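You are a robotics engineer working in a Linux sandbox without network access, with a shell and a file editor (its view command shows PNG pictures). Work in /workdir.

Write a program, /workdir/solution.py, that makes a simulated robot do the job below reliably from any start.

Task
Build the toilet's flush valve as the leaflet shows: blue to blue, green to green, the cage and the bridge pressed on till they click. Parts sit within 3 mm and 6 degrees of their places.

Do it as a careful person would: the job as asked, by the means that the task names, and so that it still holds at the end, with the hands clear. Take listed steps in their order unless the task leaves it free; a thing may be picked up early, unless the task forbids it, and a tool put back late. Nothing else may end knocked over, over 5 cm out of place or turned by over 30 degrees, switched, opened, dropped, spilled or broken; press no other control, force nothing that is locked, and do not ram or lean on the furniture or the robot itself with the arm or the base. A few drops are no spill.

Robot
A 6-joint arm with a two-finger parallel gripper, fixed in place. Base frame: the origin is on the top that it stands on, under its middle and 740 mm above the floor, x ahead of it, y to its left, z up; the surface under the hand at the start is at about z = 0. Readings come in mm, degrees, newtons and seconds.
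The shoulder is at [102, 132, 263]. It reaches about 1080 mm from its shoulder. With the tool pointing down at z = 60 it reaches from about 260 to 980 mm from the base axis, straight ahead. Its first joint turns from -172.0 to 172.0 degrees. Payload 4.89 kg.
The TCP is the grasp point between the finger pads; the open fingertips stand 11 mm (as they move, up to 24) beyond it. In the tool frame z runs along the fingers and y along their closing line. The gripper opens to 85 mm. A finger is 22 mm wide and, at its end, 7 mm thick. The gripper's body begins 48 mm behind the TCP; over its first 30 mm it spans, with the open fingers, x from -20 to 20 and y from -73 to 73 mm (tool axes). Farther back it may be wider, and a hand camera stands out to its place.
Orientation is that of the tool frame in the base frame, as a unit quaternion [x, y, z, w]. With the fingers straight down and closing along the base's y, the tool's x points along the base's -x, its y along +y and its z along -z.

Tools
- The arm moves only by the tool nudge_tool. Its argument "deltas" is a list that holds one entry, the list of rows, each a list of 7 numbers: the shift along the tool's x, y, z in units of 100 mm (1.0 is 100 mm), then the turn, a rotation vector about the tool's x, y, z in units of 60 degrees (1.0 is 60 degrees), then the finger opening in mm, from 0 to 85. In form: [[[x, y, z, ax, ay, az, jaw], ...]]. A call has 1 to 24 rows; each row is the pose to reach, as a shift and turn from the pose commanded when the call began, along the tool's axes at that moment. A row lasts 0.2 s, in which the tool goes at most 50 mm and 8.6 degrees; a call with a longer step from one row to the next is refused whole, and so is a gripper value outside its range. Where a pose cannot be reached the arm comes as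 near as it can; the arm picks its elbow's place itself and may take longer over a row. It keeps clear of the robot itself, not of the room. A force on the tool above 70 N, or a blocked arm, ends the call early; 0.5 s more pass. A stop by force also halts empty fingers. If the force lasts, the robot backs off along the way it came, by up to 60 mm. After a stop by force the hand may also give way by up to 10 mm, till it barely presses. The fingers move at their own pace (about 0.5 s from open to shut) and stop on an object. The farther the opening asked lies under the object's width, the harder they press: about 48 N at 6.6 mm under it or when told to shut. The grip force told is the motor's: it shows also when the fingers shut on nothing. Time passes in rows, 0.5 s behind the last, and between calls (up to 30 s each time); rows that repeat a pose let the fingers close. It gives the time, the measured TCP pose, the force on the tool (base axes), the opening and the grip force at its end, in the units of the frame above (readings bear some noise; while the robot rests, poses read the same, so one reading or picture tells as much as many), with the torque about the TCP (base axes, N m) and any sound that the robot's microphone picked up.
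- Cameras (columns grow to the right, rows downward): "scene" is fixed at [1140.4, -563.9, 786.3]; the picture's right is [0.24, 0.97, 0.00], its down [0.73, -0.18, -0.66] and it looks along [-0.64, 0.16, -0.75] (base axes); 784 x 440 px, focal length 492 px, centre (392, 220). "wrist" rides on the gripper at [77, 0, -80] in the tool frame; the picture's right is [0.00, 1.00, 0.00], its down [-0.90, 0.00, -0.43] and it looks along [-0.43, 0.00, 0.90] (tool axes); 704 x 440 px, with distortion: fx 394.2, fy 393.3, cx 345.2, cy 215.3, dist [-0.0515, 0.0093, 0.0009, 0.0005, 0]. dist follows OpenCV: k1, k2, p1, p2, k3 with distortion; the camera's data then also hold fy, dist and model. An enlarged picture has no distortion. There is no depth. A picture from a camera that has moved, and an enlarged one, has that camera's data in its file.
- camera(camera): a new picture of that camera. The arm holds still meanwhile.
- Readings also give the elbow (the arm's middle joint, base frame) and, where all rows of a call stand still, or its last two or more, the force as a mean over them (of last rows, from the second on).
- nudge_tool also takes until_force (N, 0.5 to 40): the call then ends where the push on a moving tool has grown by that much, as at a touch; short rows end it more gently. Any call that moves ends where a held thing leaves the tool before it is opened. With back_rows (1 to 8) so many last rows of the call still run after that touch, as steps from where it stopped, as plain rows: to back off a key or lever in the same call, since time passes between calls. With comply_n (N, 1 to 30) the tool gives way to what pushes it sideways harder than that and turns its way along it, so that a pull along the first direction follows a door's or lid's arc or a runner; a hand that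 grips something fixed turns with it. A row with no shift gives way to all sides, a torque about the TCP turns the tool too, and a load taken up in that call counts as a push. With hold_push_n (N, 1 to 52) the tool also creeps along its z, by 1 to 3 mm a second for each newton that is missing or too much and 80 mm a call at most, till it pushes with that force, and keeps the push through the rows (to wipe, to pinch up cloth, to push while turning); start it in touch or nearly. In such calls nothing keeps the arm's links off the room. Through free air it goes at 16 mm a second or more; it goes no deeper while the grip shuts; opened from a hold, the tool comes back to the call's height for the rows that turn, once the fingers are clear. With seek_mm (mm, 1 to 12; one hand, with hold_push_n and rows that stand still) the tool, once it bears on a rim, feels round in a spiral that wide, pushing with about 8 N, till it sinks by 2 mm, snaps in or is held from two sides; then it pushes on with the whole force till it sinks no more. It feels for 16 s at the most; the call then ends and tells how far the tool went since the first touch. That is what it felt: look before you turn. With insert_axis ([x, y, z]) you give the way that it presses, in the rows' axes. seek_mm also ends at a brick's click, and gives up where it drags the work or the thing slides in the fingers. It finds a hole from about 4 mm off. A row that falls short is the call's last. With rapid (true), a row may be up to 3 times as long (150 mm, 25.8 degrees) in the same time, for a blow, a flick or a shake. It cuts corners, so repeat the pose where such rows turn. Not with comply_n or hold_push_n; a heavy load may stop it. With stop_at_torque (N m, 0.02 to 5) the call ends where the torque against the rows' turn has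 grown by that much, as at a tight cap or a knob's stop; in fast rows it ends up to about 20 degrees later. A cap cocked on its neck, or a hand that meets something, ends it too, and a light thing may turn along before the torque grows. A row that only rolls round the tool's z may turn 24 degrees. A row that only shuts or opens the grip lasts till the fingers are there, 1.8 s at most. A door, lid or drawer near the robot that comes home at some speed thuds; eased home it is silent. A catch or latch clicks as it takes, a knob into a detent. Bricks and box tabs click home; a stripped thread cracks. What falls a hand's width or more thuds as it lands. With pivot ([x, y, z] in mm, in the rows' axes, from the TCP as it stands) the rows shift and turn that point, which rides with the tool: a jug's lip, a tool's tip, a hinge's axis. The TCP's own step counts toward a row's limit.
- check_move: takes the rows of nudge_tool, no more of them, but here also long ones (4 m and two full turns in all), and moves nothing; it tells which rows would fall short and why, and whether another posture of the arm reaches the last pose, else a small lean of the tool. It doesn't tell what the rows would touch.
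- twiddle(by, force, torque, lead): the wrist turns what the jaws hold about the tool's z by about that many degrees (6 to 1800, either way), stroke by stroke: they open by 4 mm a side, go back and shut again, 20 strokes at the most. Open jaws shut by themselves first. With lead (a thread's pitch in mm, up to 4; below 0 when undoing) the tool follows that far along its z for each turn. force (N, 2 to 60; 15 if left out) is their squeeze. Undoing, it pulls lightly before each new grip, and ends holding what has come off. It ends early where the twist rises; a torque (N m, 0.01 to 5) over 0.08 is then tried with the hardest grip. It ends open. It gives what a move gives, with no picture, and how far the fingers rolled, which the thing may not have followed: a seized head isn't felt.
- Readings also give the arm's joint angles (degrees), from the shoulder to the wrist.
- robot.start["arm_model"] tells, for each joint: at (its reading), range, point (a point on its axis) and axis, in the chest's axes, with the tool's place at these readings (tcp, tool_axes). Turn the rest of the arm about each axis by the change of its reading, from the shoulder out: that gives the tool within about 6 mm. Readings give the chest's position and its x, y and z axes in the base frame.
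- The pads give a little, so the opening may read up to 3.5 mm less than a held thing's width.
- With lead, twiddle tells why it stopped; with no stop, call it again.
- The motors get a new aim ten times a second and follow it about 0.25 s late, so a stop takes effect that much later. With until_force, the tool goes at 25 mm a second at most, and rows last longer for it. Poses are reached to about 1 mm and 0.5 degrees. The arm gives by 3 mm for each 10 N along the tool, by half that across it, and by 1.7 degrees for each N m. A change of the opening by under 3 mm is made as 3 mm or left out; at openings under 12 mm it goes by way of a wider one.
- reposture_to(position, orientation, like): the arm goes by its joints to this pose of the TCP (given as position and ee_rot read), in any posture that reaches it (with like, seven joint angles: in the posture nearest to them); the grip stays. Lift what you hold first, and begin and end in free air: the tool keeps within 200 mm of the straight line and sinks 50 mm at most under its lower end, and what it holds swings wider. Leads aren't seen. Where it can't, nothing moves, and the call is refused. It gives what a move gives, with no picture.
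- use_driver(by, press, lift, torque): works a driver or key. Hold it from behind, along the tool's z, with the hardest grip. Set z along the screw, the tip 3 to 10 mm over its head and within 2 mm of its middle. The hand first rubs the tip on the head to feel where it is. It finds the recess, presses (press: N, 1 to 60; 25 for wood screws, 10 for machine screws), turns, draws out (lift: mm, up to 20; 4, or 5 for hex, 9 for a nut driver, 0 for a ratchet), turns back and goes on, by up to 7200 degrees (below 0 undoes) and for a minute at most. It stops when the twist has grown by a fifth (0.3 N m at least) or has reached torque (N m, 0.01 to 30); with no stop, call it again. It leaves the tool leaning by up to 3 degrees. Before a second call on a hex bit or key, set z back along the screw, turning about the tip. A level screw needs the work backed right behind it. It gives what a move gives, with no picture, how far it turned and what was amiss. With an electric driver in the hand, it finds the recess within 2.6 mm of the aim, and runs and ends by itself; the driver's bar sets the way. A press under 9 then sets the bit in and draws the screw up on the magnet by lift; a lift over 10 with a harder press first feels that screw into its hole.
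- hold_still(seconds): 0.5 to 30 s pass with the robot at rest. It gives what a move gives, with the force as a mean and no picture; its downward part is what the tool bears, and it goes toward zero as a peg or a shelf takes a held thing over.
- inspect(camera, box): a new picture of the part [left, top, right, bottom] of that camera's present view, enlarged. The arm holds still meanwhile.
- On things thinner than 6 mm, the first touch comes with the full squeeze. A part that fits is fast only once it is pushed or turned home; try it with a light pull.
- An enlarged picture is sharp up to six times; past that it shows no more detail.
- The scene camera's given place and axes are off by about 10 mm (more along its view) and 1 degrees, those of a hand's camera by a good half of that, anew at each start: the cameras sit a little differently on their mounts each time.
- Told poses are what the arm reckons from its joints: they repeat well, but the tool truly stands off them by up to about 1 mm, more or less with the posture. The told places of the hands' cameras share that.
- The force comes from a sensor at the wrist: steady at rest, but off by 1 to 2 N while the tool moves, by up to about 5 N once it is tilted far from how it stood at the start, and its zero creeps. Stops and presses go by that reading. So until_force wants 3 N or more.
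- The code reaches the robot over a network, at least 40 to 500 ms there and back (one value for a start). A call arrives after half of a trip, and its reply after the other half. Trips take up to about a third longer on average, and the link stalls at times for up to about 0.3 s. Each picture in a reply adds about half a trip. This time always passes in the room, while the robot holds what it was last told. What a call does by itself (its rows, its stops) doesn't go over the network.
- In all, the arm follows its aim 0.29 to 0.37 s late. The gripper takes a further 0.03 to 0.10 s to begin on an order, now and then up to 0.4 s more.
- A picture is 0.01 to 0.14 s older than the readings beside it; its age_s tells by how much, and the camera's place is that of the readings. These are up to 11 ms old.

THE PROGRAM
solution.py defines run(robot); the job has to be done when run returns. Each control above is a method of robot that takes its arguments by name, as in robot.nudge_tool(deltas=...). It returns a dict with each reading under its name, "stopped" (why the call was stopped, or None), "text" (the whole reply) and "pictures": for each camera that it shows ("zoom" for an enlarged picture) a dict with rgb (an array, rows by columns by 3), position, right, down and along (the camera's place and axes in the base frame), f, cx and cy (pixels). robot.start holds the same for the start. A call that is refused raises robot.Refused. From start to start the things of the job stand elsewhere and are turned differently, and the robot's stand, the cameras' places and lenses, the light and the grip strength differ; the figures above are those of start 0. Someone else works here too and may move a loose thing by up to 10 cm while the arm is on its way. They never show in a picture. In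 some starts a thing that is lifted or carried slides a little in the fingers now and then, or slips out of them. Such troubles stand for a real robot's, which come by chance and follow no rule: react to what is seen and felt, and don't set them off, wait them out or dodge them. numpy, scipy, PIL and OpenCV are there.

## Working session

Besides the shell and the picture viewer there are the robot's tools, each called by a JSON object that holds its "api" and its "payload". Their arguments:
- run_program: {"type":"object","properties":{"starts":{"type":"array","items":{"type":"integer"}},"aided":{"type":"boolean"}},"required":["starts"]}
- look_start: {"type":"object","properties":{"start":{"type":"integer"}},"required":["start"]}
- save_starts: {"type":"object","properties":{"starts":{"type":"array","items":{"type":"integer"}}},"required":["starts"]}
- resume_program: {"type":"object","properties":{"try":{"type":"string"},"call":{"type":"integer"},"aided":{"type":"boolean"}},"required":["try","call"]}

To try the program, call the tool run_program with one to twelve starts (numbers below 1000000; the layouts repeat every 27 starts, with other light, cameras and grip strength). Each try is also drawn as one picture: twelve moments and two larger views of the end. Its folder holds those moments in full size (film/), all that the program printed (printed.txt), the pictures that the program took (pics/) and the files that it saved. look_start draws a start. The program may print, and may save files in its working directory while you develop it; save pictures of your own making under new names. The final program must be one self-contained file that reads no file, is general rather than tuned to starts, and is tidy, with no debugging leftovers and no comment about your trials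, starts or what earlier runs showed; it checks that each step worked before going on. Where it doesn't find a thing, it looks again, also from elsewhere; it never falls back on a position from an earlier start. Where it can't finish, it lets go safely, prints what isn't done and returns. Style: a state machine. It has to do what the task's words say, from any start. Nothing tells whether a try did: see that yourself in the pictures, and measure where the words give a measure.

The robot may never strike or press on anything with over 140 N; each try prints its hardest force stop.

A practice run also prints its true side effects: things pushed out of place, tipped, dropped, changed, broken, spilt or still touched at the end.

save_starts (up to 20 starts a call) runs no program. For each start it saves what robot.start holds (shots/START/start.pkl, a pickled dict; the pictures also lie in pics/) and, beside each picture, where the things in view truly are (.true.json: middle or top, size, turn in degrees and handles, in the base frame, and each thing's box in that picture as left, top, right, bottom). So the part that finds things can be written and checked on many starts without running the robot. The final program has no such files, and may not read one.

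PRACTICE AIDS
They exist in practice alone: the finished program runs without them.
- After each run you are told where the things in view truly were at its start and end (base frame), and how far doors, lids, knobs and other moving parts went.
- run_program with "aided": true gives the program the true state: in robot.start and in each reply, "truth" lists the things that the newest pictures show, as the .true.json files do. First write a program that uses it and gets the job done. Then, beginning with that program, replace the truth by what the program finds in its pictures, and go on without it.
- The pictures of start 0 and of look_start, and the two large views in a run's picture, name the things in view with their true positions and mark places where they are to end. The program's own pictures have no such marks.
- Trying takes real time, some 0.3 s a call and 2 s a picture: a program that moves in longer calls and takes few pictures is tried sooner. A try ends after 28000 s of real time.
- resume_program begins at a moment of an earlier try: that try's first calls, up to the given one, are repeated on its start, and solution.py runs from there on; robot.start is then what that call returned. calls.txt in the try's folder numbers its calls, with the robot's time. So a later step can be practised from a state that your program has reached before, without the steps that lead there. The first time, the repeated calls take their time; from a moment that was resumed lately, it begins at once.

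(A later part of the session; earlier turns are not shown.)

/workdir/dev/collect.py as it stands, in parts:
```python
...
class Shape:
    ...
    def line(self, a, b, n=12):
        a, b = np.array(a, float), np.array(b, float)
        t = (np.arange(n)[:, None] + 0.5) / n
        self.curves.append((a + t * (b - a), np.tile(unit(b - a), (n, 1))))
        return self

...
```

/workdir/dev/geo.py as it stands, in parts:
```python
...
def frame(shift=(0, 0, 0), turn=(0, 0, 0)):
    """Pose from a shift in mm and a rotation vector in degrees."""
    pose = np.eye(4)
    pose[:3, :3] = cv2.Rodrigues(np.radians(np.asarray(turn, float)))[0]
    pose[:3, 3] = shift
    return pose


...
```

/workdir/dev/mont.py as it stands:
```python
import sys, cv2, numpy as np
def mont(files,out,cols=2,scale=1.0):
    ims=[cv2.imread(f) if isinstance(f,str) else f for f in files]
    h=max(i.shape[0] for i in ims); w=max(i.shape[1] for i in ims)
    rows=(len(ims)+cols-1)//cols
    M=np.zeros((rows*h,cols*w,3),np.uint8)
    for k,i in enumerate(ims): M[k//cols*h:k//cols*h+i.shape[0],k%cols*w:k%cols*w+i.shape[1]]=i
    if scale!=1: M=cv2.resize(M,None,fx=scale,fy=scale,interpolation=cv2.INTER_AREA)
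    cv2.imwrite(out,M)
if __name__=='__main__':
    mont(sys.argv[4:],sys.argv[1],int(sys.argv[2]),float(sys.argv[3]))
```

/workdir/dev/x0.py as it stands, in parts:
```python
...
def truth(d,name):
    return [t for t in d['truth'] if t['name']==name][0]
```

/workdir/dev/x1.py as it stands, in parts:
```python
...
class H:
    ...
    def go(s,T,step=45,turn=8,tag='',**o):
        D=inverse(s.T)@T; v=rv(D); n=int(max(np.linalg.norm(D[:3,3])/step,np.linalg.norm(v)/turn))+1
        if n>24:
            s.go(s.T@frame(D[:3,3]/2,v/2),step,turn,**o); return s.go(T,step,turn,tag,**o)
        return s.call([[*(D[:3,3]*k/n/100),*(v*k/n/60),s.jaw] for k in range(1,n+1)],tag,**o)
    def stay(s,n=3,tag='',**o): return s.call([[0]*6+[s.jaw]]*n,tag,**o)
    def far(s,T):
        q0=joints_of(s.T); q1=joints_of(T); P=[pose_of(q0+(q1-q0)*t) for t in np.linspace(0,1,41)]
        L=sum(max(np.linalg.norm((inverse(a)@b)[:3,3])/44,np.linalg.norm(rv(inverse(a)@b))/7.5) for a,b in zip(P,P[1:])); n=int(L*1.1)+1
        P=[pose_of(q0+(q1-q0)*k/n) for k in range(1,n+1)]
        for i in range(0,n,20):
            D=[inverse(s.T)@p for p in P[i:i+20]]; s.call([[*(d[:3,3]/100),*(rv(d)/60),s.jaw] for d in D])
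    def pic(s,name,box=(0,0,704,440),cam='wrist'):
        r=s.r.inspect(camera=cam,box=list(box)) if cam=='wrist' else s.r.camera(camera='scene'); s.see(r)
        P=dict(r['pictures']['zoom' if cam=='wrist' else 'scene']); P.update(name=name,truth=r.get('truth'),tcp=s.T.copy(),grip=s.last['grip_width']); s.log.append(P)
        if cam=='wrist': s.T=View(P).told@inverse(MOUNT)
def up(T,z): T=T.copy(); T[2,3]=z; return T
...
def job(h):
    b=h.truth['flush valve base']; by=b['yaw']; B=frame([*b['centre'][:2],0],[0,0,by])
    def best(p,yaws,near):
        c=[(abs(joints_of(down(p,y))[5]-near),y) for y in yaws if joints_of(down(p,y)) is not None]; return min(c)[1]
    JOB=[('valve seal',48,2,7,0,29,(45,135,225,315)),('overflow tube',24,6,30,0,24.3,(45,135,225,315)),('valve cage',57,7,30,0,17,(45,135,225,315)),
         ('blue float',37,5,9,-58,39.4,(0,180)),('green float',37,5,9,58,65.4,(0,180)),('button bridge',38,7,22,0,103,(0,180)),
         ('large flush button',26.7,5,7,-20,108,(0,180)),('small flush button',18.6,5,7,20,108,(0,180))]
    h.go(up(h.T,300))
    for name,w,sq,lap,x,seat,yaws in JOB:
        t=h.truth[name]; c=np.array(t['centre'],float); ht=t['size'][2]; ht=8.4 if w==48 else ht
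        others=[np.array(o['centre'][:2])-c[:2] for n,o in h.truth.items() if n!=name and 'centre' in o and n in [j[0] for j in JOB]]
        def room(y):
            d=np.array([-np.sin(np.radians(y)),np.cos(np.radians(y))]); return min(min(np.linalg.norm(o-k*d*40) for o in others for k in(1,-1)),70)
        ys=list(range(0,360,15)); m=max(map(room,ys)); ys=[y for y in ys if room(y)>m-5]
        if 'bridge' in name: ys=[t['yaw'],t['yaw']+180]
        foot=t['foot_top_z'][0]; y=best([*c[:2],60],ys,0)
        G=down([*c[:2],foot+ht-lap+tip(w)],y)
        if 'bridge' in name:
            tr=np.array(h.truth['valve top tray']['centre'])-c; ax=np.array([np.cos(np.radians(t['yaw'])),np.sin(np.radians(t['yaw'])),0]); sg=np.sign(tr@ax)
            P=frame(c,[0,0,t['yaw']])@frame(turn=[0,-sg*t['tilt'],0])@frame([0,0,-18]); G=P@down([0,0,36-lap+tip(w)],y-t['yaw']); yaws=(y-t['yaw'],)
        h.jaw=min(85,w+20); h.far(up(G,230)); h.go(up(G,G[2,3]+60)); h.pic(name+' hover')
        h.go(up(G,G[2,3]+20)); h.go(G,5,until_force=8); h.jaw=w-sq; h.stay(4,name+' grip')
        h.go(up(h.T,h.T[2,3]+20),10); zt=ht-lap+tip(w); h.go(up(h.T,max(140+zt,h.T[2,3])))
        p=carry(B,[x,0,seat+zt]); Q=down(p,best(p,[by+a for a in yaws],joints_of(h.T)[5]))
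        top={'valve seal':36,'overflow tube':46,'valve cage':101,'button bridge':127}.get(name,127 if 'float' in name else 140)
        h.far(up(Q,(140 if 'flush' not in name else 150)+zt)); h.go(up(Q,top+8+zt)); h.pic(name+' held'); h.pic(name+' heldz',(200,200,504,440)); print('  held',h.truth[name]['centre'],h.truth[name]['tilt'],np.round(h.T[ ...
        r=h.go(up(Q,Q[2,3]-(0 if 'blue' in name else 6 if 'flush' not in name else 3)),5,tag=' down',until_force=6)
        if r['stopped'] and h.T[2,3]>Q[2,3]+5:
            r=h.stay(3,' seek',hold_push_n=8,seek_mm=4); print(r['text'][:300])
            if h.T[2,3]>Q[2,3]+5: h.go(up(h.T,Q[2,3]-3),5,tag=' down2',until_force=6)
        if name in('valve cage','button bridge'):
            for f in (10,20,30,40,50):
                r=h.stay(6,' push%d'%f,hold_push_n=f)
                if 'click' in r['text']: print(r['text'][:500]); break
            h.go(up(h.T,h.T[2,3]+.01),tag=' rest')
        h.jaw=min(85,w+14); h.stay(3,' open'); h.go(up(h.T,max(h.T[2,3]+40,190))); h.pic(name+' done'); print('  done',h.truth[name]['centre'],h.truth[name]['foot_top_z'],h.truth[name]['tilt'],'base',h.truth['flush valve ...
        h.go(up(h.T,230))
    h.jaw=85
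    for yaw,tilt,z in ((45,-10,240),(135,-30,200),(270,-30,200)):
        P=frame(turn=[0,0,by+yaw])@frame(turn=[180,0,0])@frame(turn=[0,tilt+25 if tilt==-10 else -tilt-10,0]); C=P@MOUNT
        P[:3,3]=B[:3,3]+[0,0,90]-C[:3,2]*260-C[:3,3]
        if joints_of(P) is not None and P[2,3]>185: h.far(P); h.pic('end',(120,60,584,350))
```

View /workdir/tmp/a.png

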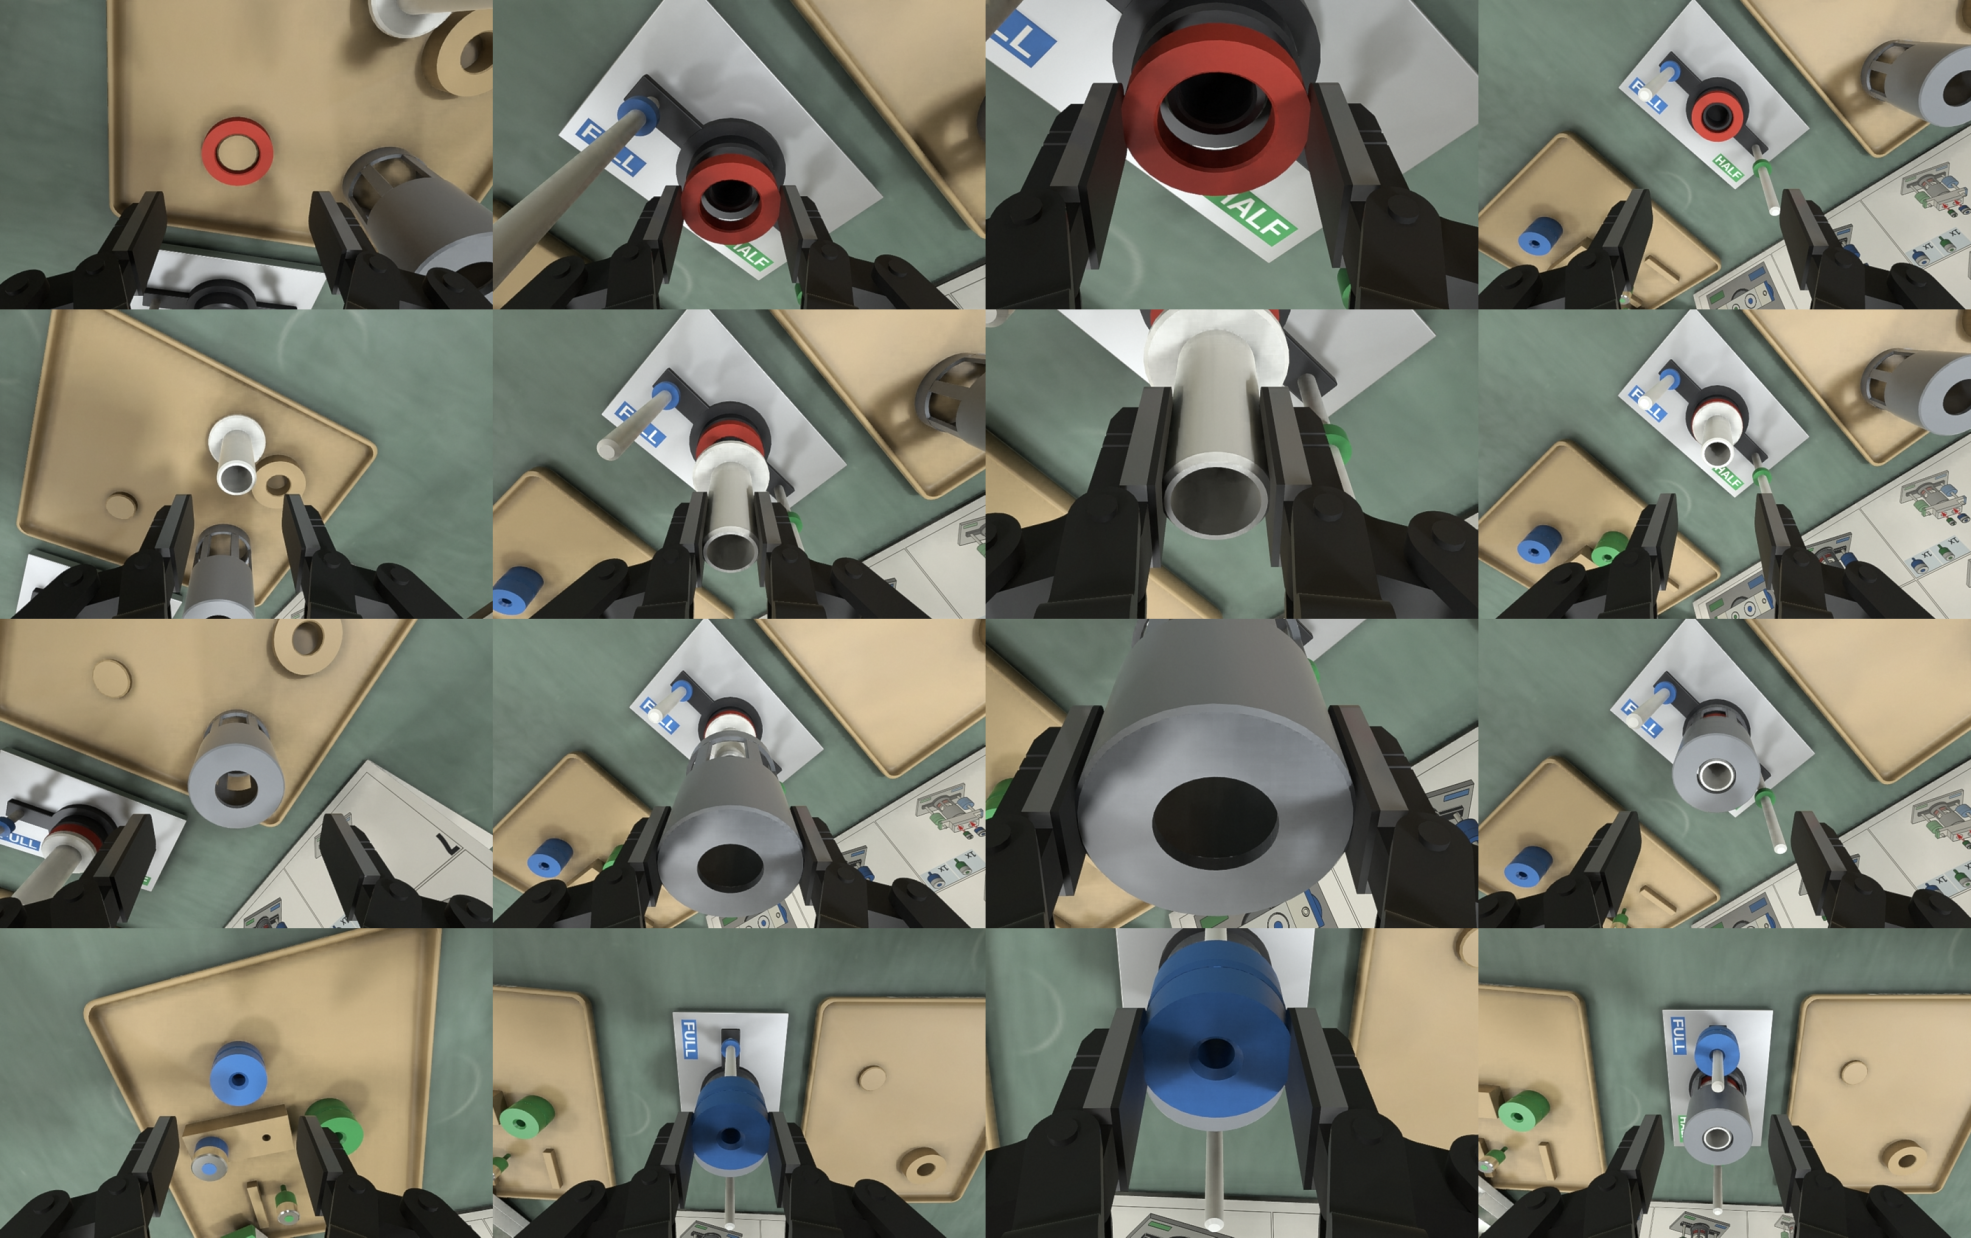

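```bash
cd /workdir
tail -3 runs/009_start7/calls.txt; python3 - <<'E'
s=open('/workdir/dev/x1.py').read()
s=s.replace("    h.go(up(h.T,300))\n","    h.pic('scene',cam='scene'); JOB=JOB[5:]\n")
s=s.replace("foot=t['foot_top_z'][0]; y=best([*c[:2],60],ys,0)","foot=t['foot_top_z'][0]; y=best([*(c[:2]*.9),60],ys,0)")
s=s.replace("; yaws=(y-t['yaw'],)\n","; yaws=(y-t['yaw'],)\n            G=max((G@frame([0,0,12],[a,0,0])@frame([0,0,-12]) for a in (14,-14)),key=lambda g:g[:2,2]@c[:2])\n")
s=s.replace("h.far(up(G,230)); h.go(up(G,G[2,3]+60));","h.far(up(G,200)); h.go(G@frame([0,0,-60]));").replace("h.go(up(G,G[2,3]+20)); h.go(G,5","h.go(G@frame([0,0,-30])); h.go(G,5")
s=s.replace("""            for f in (10,20,30,40,50):
                r=h.stay(6,' push%d'%f,hold_push_n=f)
                if 'click' in r['text']: print(r['text'][:500]); break
            h.go(up(h.T,h.T[2,3]+.01),tag=' rest')
""","""            h.stay(6,' push12',hold_push_n=12); h.jaw=w+14; h.stay(3); h.go(up(h.T,190)); h.pic('pre'); print('  pre',h.truth[name]['foot_top_z'],h.truth[name]['tilt'])
            h.jaw=0; top=h.truth[name]['foot_top_z'][1]; h.go(up(Q,top+24+8)); h.go(up(Q,top+24-5),3,tag=' touch',until_force=5)
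            for f in (15,25,35,45):
                r=h.stay(6,' push%d'%f,hold_push_n=f)
                if 'heard' in r: break
            h.go(up(h.T,h.T[2,3]+20))
""")
s=s.replace("'button bridge',38,7,22,0,103","'button bridge',38,7,22,0,104").replace("-20,108","-20,104").replace("7,20,108","7,20,104").replace("127 if 'float' in name else 140","127 if 'float' in name else 142").replace("else 150)+zt","else 155)+zt")
open('/workdir/dev/x2.py','w').write(s)
E
cat dev/geo.py dev/kin.py dev/x2.py > solution.py && python3 -c "import solution"
```

```text
90 138.3 s nudge_tool
91 138.6 s inspect
92 139.8 s nudge_tool
```

{"api": "resume_program", "payload": {"try": "009_start7", "call": 92, "aided": true}}

```text
start 7: the program ran to its end; ended at 274 s after 75 calls; force stops 0; side effects: none; picture: runs/010_start7/film.png
truly, at the start (base frame, mm): flush valve base middle [280.0, -524.0, 63.0], turned 4.0 degrees; valve seal middle [254.0, -373.0, 9.0], turned -86.0 degrees; overflow tube middle [314.0, -257.0, 42.0], turned -57.0 degrees; blue float middle [257.0, -800.0, 18.0], turned 127.0 degrees; green float middle [322.0, -740.0, 18.0], turned -20.0 degrees; large flush button middle [315.0, -837.0, 26.0], turned -91.0 degrees; small flush button middle [390.0, -790.0, 22.0], turned -172.0 degrees; valve cage middle [364.0, -370.0, 47.0], turned -86.0 degrees; button bridge middle [493.0, -821.0, 27.0], turned -160.0 degrees; valve body tray middle [300.0, -325.0, 9.0], turned -86.0 degrees; flush valve leaflet middle [572.0, -534.0, 133.0], turned -90.0 degrees; valve top tray middle [321.0, -777.0, 11.0], turned -91.0 degrees
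truly, at the end (base frame, mm): flush valve base middle [280.0, -525.0, 63.0], turned 4.0 degrees; valve seal middle [281.0, -525.0, 35.0], turned -56.0 degrees; overflow tube middle [281.0, -525.0, 64.0], turned -30.0 degrees; blue float middle [223.0, -529.0, 54.0], turned 146.0 degrees; green float middle [339.0, -520.0, 80.0], turned 59.0 degrees; large flush button middle [260.0, -526.0, 134.0], turned -162.0 degrees; small flush button middle [301.0, -522.0, 134.0], turned -103.0 degrees; valve cage middle [280.0, -525.0, 61.0], turned -67.0 degrees; button bridge middle [280.0, -525.0, 122.0], turned 4.0 degrees; valve body tray middle [300.0, -325.0, 9.0], turned -86.0 degrees; flush valve leaflet middle [589.0, -534.0, 133.0], turned -86.0 degrees; valve top tray middle [321.0, -778.0, 11.0], turned -91.0 degrees
 [104.0, 140.0] 0 base [280.0, -524.0, 63.0] 4.0
large flush button grip 201.8 [314.6, -836.8, 59.9] F [0.0, 0.1, 0.7] w 26.9 30.1 None {}
  held [259.0, -526.0, 168.0] 1 [ 259.5 -526.   201.9] zt 51.8
 down 212.3 [260.2, -525.9, 167.9] F [-0.1, 0.1, 1.7] w 26.9 30.0 stopped in row 9: the force on the tool changed by as much as was asked; the commanded pose now lies on the row's line, as far along as the tool got {}
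 seek 218.7 [259.6, -525.3, 167.9] F [1.2, 1.0, 1.5] w 26.9 30.0 stopped in row 3: it sank and bears again, or is held from two sides; the commanded pose is now the measured one {}
time_s: 218.7
position: [259.6, -525.3, 167.9]
ee_rot: [0.999, 0.037, 0.005, 0.003]
ft_force: [1.2, 1.0, 1.5]
mean force: [0.01, 1.24, 8.11]
torque: [-0.01, 0.0, -0.01]
grip_width: 26.9
grip_force: 30.0
joint angles: [-83.3, 19.9, 0.0, 110.5, 130.8, 89.4, 92.5]
elbow: [84.1, -143.1, 663.1]
joints al
 down2 219.9 [259.7, -525.6, 167.9] F [0.7, -0.7, 1.2] w 26.9 30.2 stopped in row 3: the force on the tool changed by as much as was asked; the commanded pose now lies on the row's line, as far along as the tool got {}
 open 221.6 [259.7, -525.5, 167.9] F [0.2, -0.1, 0.5] w 40.3 0.0 None {}
  done [259.0, -526.0, 134.0] [116.0, 151.0] 0 base [280.0, -524.0, 63.0] 4.0
small flush button grip 235.0 [390.6, -791.9, 56.2] F [-0.3, -0.2, 0.8] w 18.9 30.3 None {}
  held [299.0, -522.0, 168.0] 0 [ 299.4 -522.2  202.6] zt 52.2
 down 245.4 [300.0, -522.7, 168.3] F [0.4, 0.0, 1.6] w 18.2 29.6 stopped in row 9: the force on the tool changed by as much as was asked; the commanded pose now lies on the row's line, as far along as the tool got {}
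 seek 253.0 [301.9, -522.1, 168.1] F [-0.3, -1.5, 0.5] w 18.2 29.8 stopped in row 3: it sank and bears again, or is held from two sides; the commanded pose is now the measured one {}
time_s: 253.0
position: [301.9, -522.1, 168.1]
ee_rot: [-0.039, 0.999, -0.006, -0.005]
ft_force: [-0.3, -1.5, 0.5]
mean force: [-0.1, 0.48, 8.36]
torque: [-0.03, 0.0, 0.0]
grip_width: 18.2
grip_force: 29.8
joint angles: [-78.3, 21.5, 0.0, 108.0, 130.1, 90.6, -82.8]
elbow: [98.1, -151.0, 658.9]
joint
 down2 254.3 [301.8, -522.2, 167.9] F [-0.7, -0.9, 0.9] w 18.2 29.6 stopped in row 2: the force on the tool changed by as much as was asked; the commanded pose now lies on the row's line, as far along as the tool got {}
 open 256.0 [301.9, -522.2, 167.9] F [-0.2, -0.1, 0.5] w 32.3 0.0 None {}
  done [301.0, -522.0, 134.0] [116.0, 151.0] 0 base [280.0, -525.0, 63.0] 4.0
```

```bash
cd /workdir && cut -c1-200 runs/010_start7/printed.txt | head -14; cat > tmp/v1.py <<'E'
import sys,pickle; sys.path.insert(0,'dev')
from mont import mont
import numpy as np
L=pickle.load(open('runs/010_start7/log.pkl','rb'))
ims=[p['rgb'][:,:,::-1] for p in L if p['name'] not in('move','scene')]
print([(p['name']) for p in L if p['name']!='move'])
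mont([i[:442,:704] for i in ims],'tmp/a.png',4,0.7)
for p in L:
    for t in p.get('truth') or []:
        if 'leaflet' in t['name']: print(p['name'],t['centre'],t['yaw'])
E
python3 tmp/v1.py
```

```text
button bridge grip 154.3 [493.7, -817.5, 45.8] F [1.2, -0.7, 3.1] w 38.1 50.5 None {}
  held [281.0, -523.0, 158.0] 1 [ 279.  -523.6  172.3] zt 36.8
 down 167.5 [280.1, -524.1, 158.1] F [-0.2, -0.7, -0.2] w 38.1 51.1 stopped in row 5: the force on the tool changed by as much as was asked; the commanded pose now lies on the row's line, as far along
 seek 171.6 [278.5, -524.6, 137.7] F [-0.4, -0.1, 1.7] w 38.1 50.2 stopped in row 3: it sank and bears again, or is held from two sides; the commanded pose is now the measured one {}
time_s: 171.6
position: [278.5, -524.6, 137.7]
ee_rot: [-0.03, 1.0, -0.005, -0.001]
ft_force: [-0.4, -0.1, 1.7]
mean force: [-0.94, -0.28, 3.5]
torque: [-0.02, -0.03, 0.0]
grip_width: 38.1
grip_force: 50.2
joint angles: [-81.0, 23.5, 0.0, 110.8, 134.9, 90.2, -84.4]
elbow: [94.0, -165.9, 653.1]
['scene', 'button bridge hover', 'button bridge held', 'button bridge heldz', 'pre', 'button bridge done', 'large flush button hover', 'large flush button held', 'large flush button heldz', 'large flush button done', 'small flush button hover', 'small flush button held', 'small flush button heldz', 'small flush button done', 'end', 'end', 'end']
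scene [572.0, -534.0, 133.0] -90.0
button bridge hover [573.0, -534.0, 133.0] -90.0
button bridge held [589.0, -534.0, 133.0] -86.0
button bridge heldz [589.0, -534.0, 133.0] -86.0
pre [589.0, -534.0, 133.0] -86.0
button bridge done [589.0, -534.0, 133.0] -86.0
large flush button hover [589.0, -534.0, 133.0] -86.0
large flush button held [589.0, -534.0, 133.0] -86.0
large flush button heldz [589.0, -534.0, 133.0] -86.0
large flush button done [589.0, -534.0, 133.0] -86.0
small flush button hover [589.0, -534.0, 133.0] -86.0
small flush button held [589.0, -534.0, 133.0] -86.0
small flush button heldz [589.0, -534.0, 133.0] -86.0
small flush button done [589.0, -534.0, 133.0] -86.0
end [589.0, -534.0, 133.0] -86.0
end [589.0, -534.0, 133.0] -86.0
end [589.0, -534.0, 133.0] -86.0
```

View /workdir/tmp/a.png

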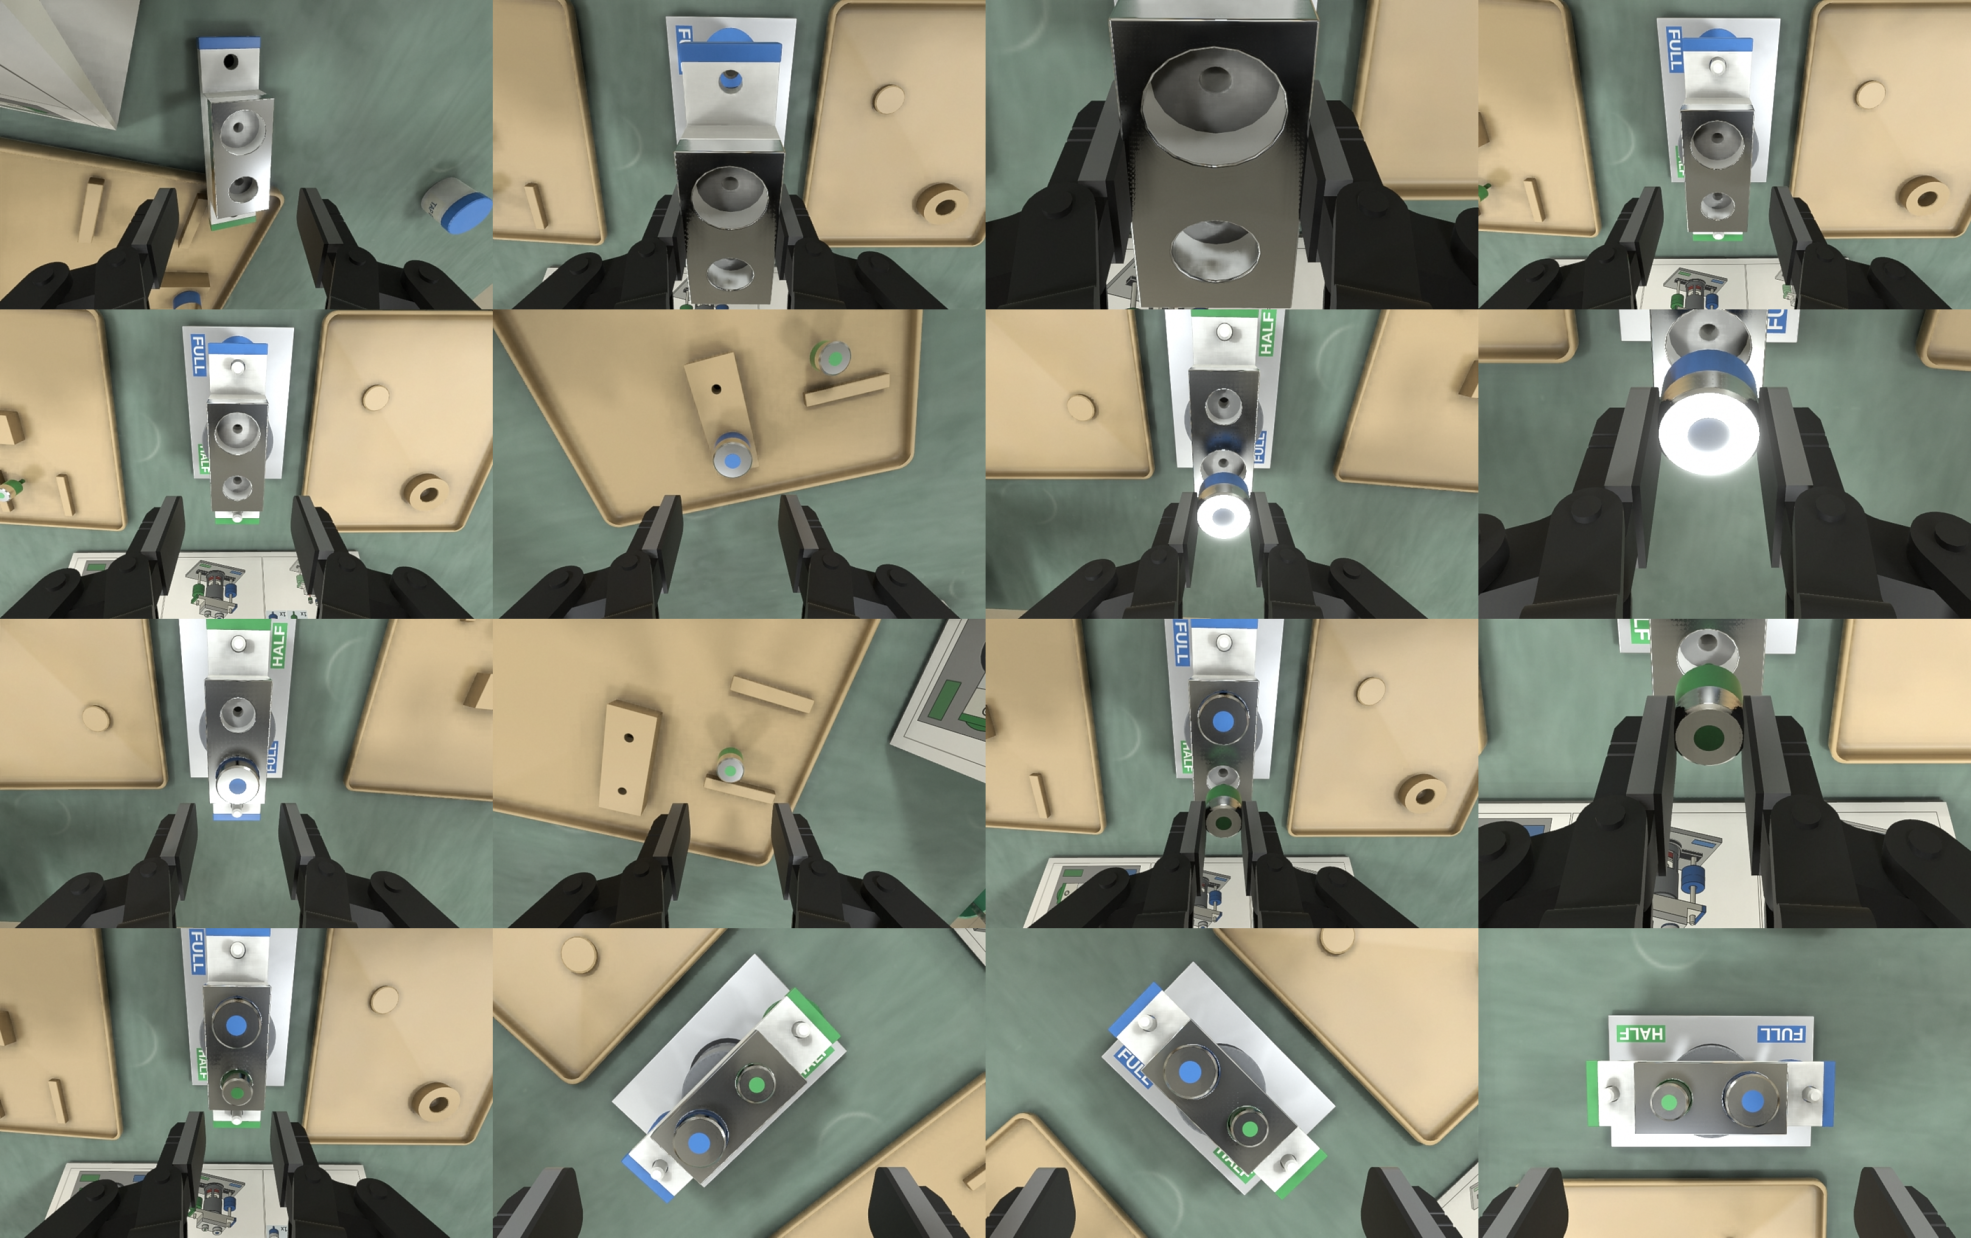

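```bash
cd /workdir && grep -E "^ (push|pre|touch|open| pre| done)" runs/010_start7/printed.txt | cut -c1-160 | head -12
cat > tmp/v1.py <<'E'
import sys,pickle; sys.path.insert(0,'dev')
from mont import mont
import numpy as np
ims=[]
for s in (0,2,8,10,13,16):
    L=pickle.load(open(f'runs/008_start{s}/log.pkl','rb')); ims.append(L[0]['rgb'][:,:,::-1])
mont(ims,'tmp/a.png',2,1.2)
for s in range(20):
    S=pickle.load(open(f'shots/{s}/start.pkl','rb'))
    import json,glob
    T={}
    for f in glob.glob(f'shots/{s}/pics/*.true.json'):
        d=json.load(open(f)); d=d if isinstance(d,list) else d.get('things',d)
        for t in d: T[t['name']]=t
    g=lambda n:(np.round(T[n]['centre'][:2]).astype(int).tolist(),T[n]['yaw']) if n in T else None
    print(s,'base',g('flush valve base'),'leaf',g('flush valve leaflet'),'bt',g('valve body tray'),'tt',g('valve top tray'))
E
python3 tmp/v1.py
```

```text
 push12 173.7 [278.6, -524.8, 137.6] F [-0.9, 2.9, 10.6] w 38.1 50.5 None {}
  pre [105.0, 141.0] 0
 touch 180.7 [279.8, -523.9, 165.3] F [0.1, -0.3, 1.3] w 0.0 41.7 stopped in row 5: the force on the tool changed by as much as was asked; the commanded pose no
 push15 182.8 [279.9, -524.2, 165.1] F [-1.1, 4.7, 17.5] w 0.0 41.7 None {}
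 push25 184.9 [279.7, -523.8, 163.9] F [-1.8, 7.2, 25.2] w 0.0 41.8 None {'heard': 'snap'}
 open 187.9 [279.8, -523.7, 174.2] F [0.2, 0.3, -0.1] w 52.5 0.1 None {}
  done [280.0, -524.0, 122.0] [104.0, 140.0] 0 base [280.0, -524.0, 63.0] 4.0
 open 221.6 [259.7, -525.5, 167.9] F [0.2, -0.1, 0.5] w 40.3 0.0 None {}
  done [259.0, -526.0, 134.0] [116.0, 151.0] 0 base [280.0, -524.0, 63.0] 4.0
 open 256.0 [301.9, -522.2, 167.9] F [-0.2, -0.1, 0.5] w 32.3 0.0 None {}
  done [301.0, -522.0, 134.0] [116.0, 151.0] 0 base [280.0, -525.0, 63.0] 4.0
0 base ([568, -443], 63.0) leaf None bt None tt ([347, -311], 135.0)
1 base ([145, -541], -91.0) leaf ([477, -485], -90.0) bt ([221, -314], -90.0) tt ([225, -785], -90.0)
2 base ([258, -501], -132.0) leaf None bt ([286, -225], -107.0) tt ([325, -735], -90.0)
3 base ([265, -543], -75.0) leaf ([570, -550], -90.0) bt ([306, -293], -81.0) tt None
4 base ([532, -438], -122.0) leaf None bt None tt None
5 base ([329, -560], 15.0) leaf ([570, -550], -90.0) bt ([316, -333], -86.0) tt None
6 base ([261, -555], -94.0) leaf ([584, -561], -90.0) bt ([325, -315], -90.0) tt None
7 base ([280, -524], 4.0) leaf ([572, -534], -90.0) bt ([300, -325], -86.0) tt ([321, -777], -91.0)
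8 base ([699, 87], -175.0) leaf ([697, -236], -180.0) bt None tt ([465, 25], -180.0)
9 base ([334, -546], 147.0) leaf None bt ([325, -315], -90.0) tt None
10 base ([228, -453], 14.0) leaf None bt None tt None
11 base ([268, -539], 15.0) leaf None bt None tt None
12 base ([320, -551], -152.0) leaf ([586, -556], -90.0) bt ([317, -317], -94.0) tt None
13 base ([427, -353], 85.0) leaf ([450, -30], 0.0) bt None tt ([685, -275], 0.0)
14 base ([241, -554], 37.0) leaf ([576, -452], -93.0) bt ([309, -311], -90.0) tt None
15 base ([234, -552], 122.0) leaf ([524, -537], -93.0) bt ([251, -315], -90.0) tt ([259, -794], -88.0)
16 base ([235, -500], -90.0) leaf None bt None tt None
17 base ([265, -535], 17.0) leaf ([580, -659], -89.0) bt ([325, -315], -90.0) tt ([325, -785], -90.0)
18 base ([236, -545], -92.0) leaf ([575, -564], -90.0) bt ([308, -263], -98.0) tt None
19 base ([302, -537], 148.0) leaf None bt None tt None
```

View /workdir/tmp/a.png

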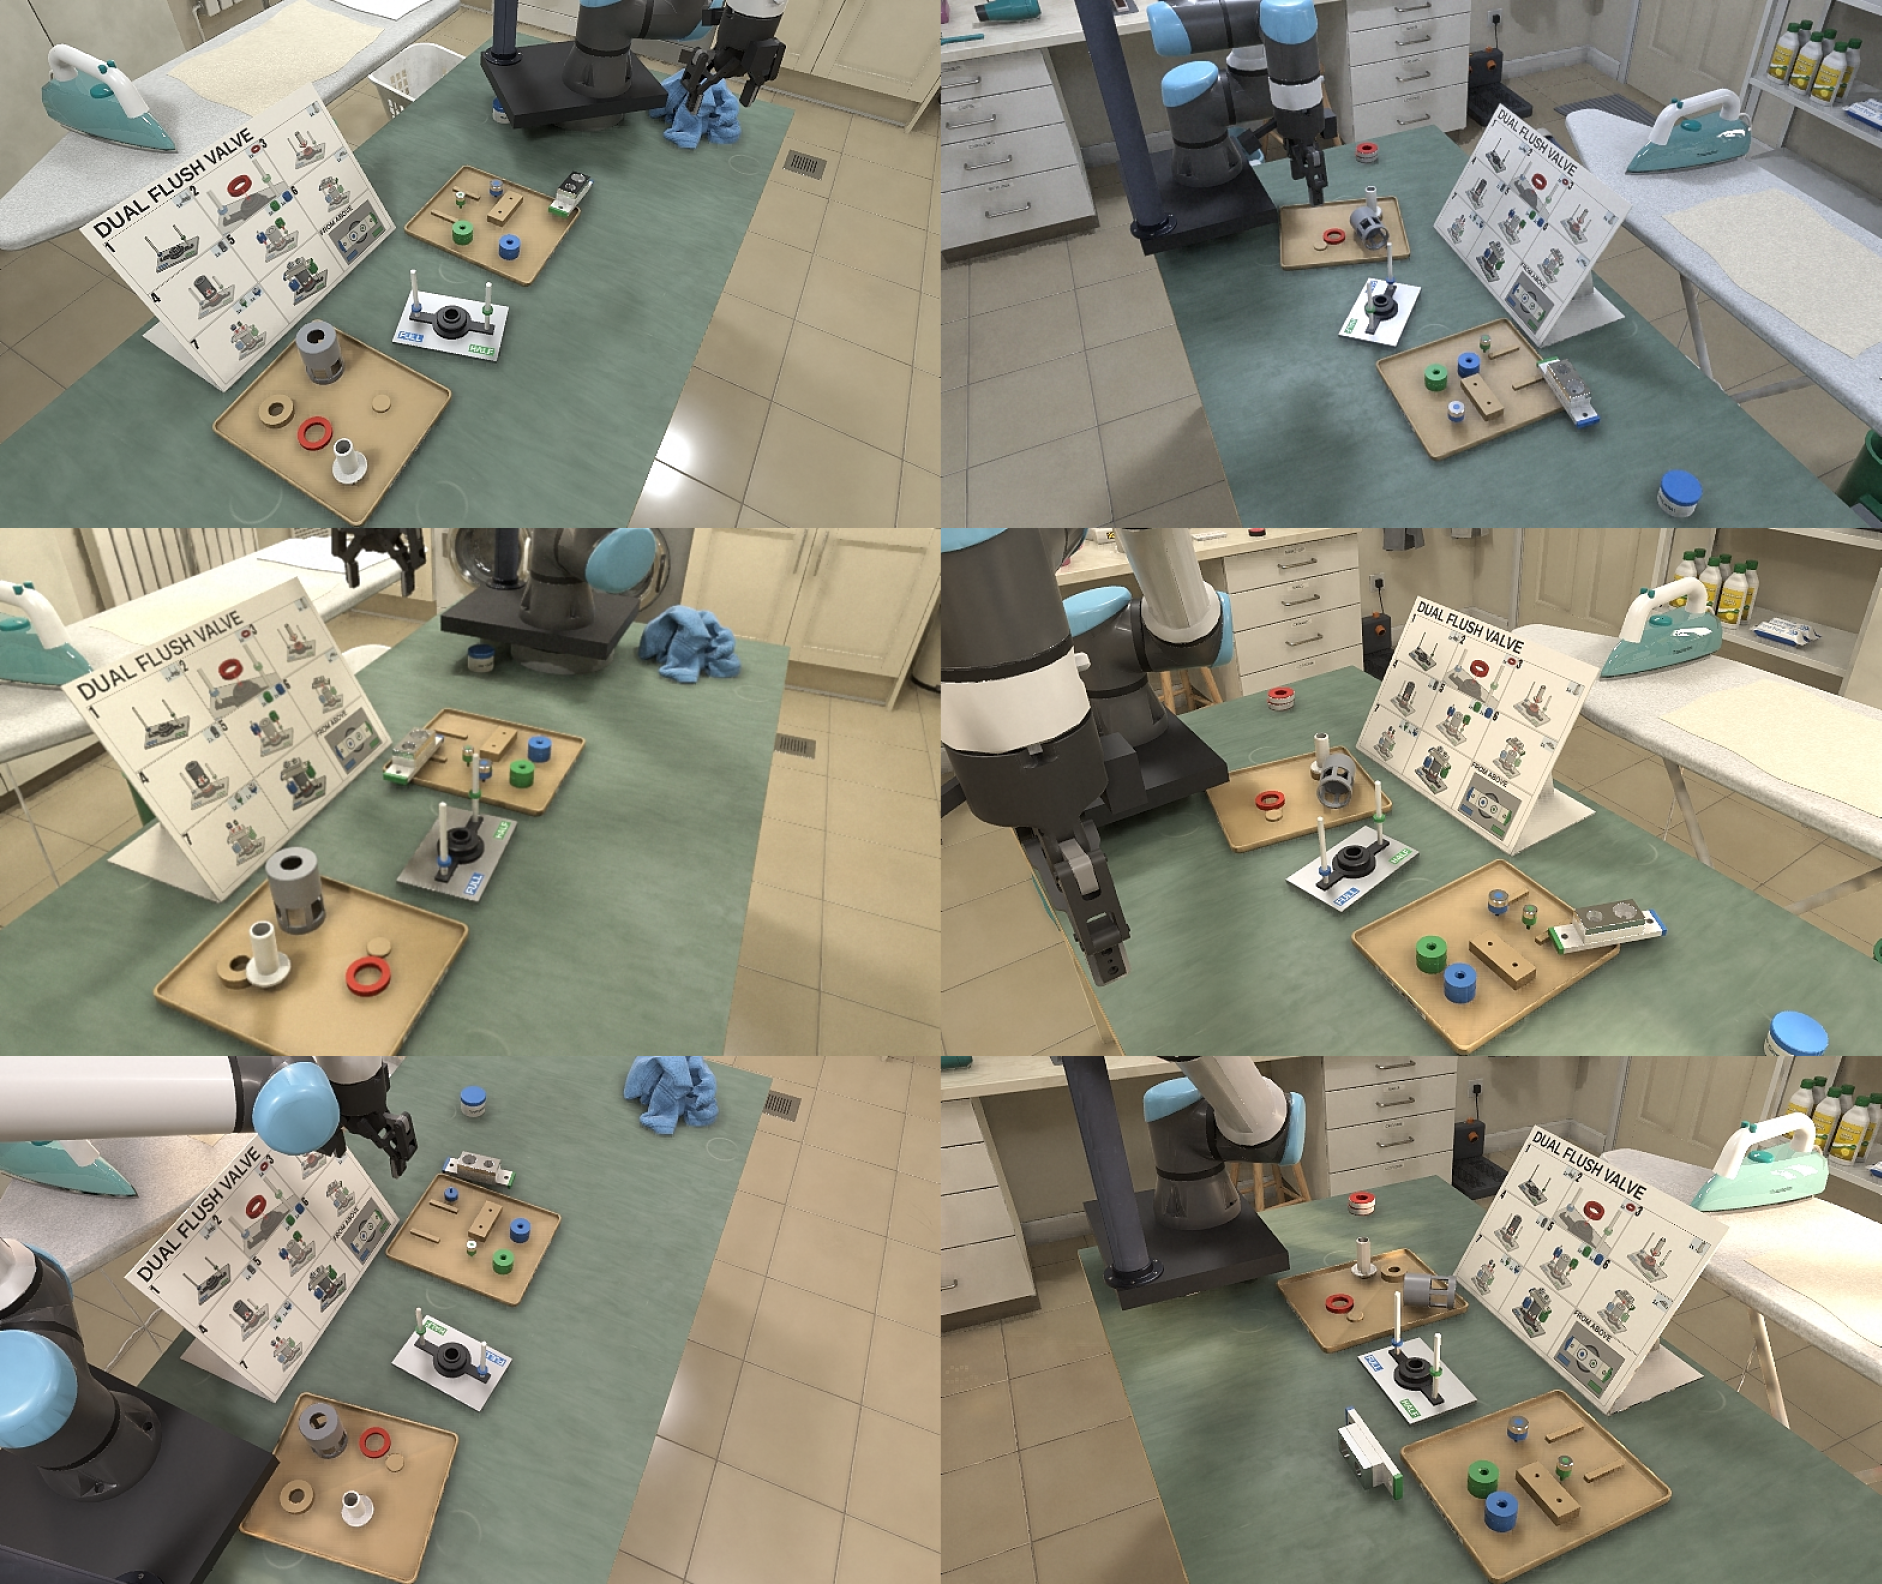

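```bash
cd /workdir
cat > tmp/v1.py <<'E'
import sys,pickle,cv2; sys.path.insert(0,'dev')
from mont import mont
import numpy as np
ims=[]
for s in (0,1,2,3,4,6,8,10,11,13,16,18):
    L=pickle.load(open(f'runs/008_start{s}/log.pkl','rb'))
    for names in (('farz','basez','nearz'),('scene0',)):
        im=np.full((300,300,3),255,np.uint8)
        P=np.vstack([cv2.GaussianBlur(p['rgb'],(0,0),1).reshape(-1,3)[::3] for p in L if p['name'] in names]); t=np.log(P+12.)
        u=t[:,0]-t[:,1]; v=t[:,2]-t[:,1]; ok=P.max(1)>45
        x=np.clip((u*130+130).astype(int),0,299)[ok]; y=np.clip((130-v*130).astype(int),0,299)[ok]
        H=np.zeros((300,300)); np.add.at(H,(y,x),1); C=np.zeros((300,300,3)); np.add.at(C,(y,x),P[ok][:,::-1])
        a=np.clip(np.log1p(H)/4,0,1)[...,None]; C=C/np.maximum(H,1)[...,None]; C=C/np.maximum(C.max(2,keepdims=True),1)*np.clip(260-25*np.log1p(H),40,255)[...,None]
        im=(255*(1-a)+a*C).astype(np.uint8)
        for k in range(-2,3): cv2.line(im,(130+k*65,0),(130+k*65,300),(200,200,200) if k else (0,0,0)); cv2.line(im,(0,130+k*65),(300,130+k*65),(200,200,200) if k else (0,0,0))
        cv2.putText(im,f'{s} {names[0]}',(5,290),0,.6,(0,0,0)); ims.append(im)
mont(ims,'tmp/a.png',6,1)
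E
python3 tmp/v1.py
```

```text
(no output)
```

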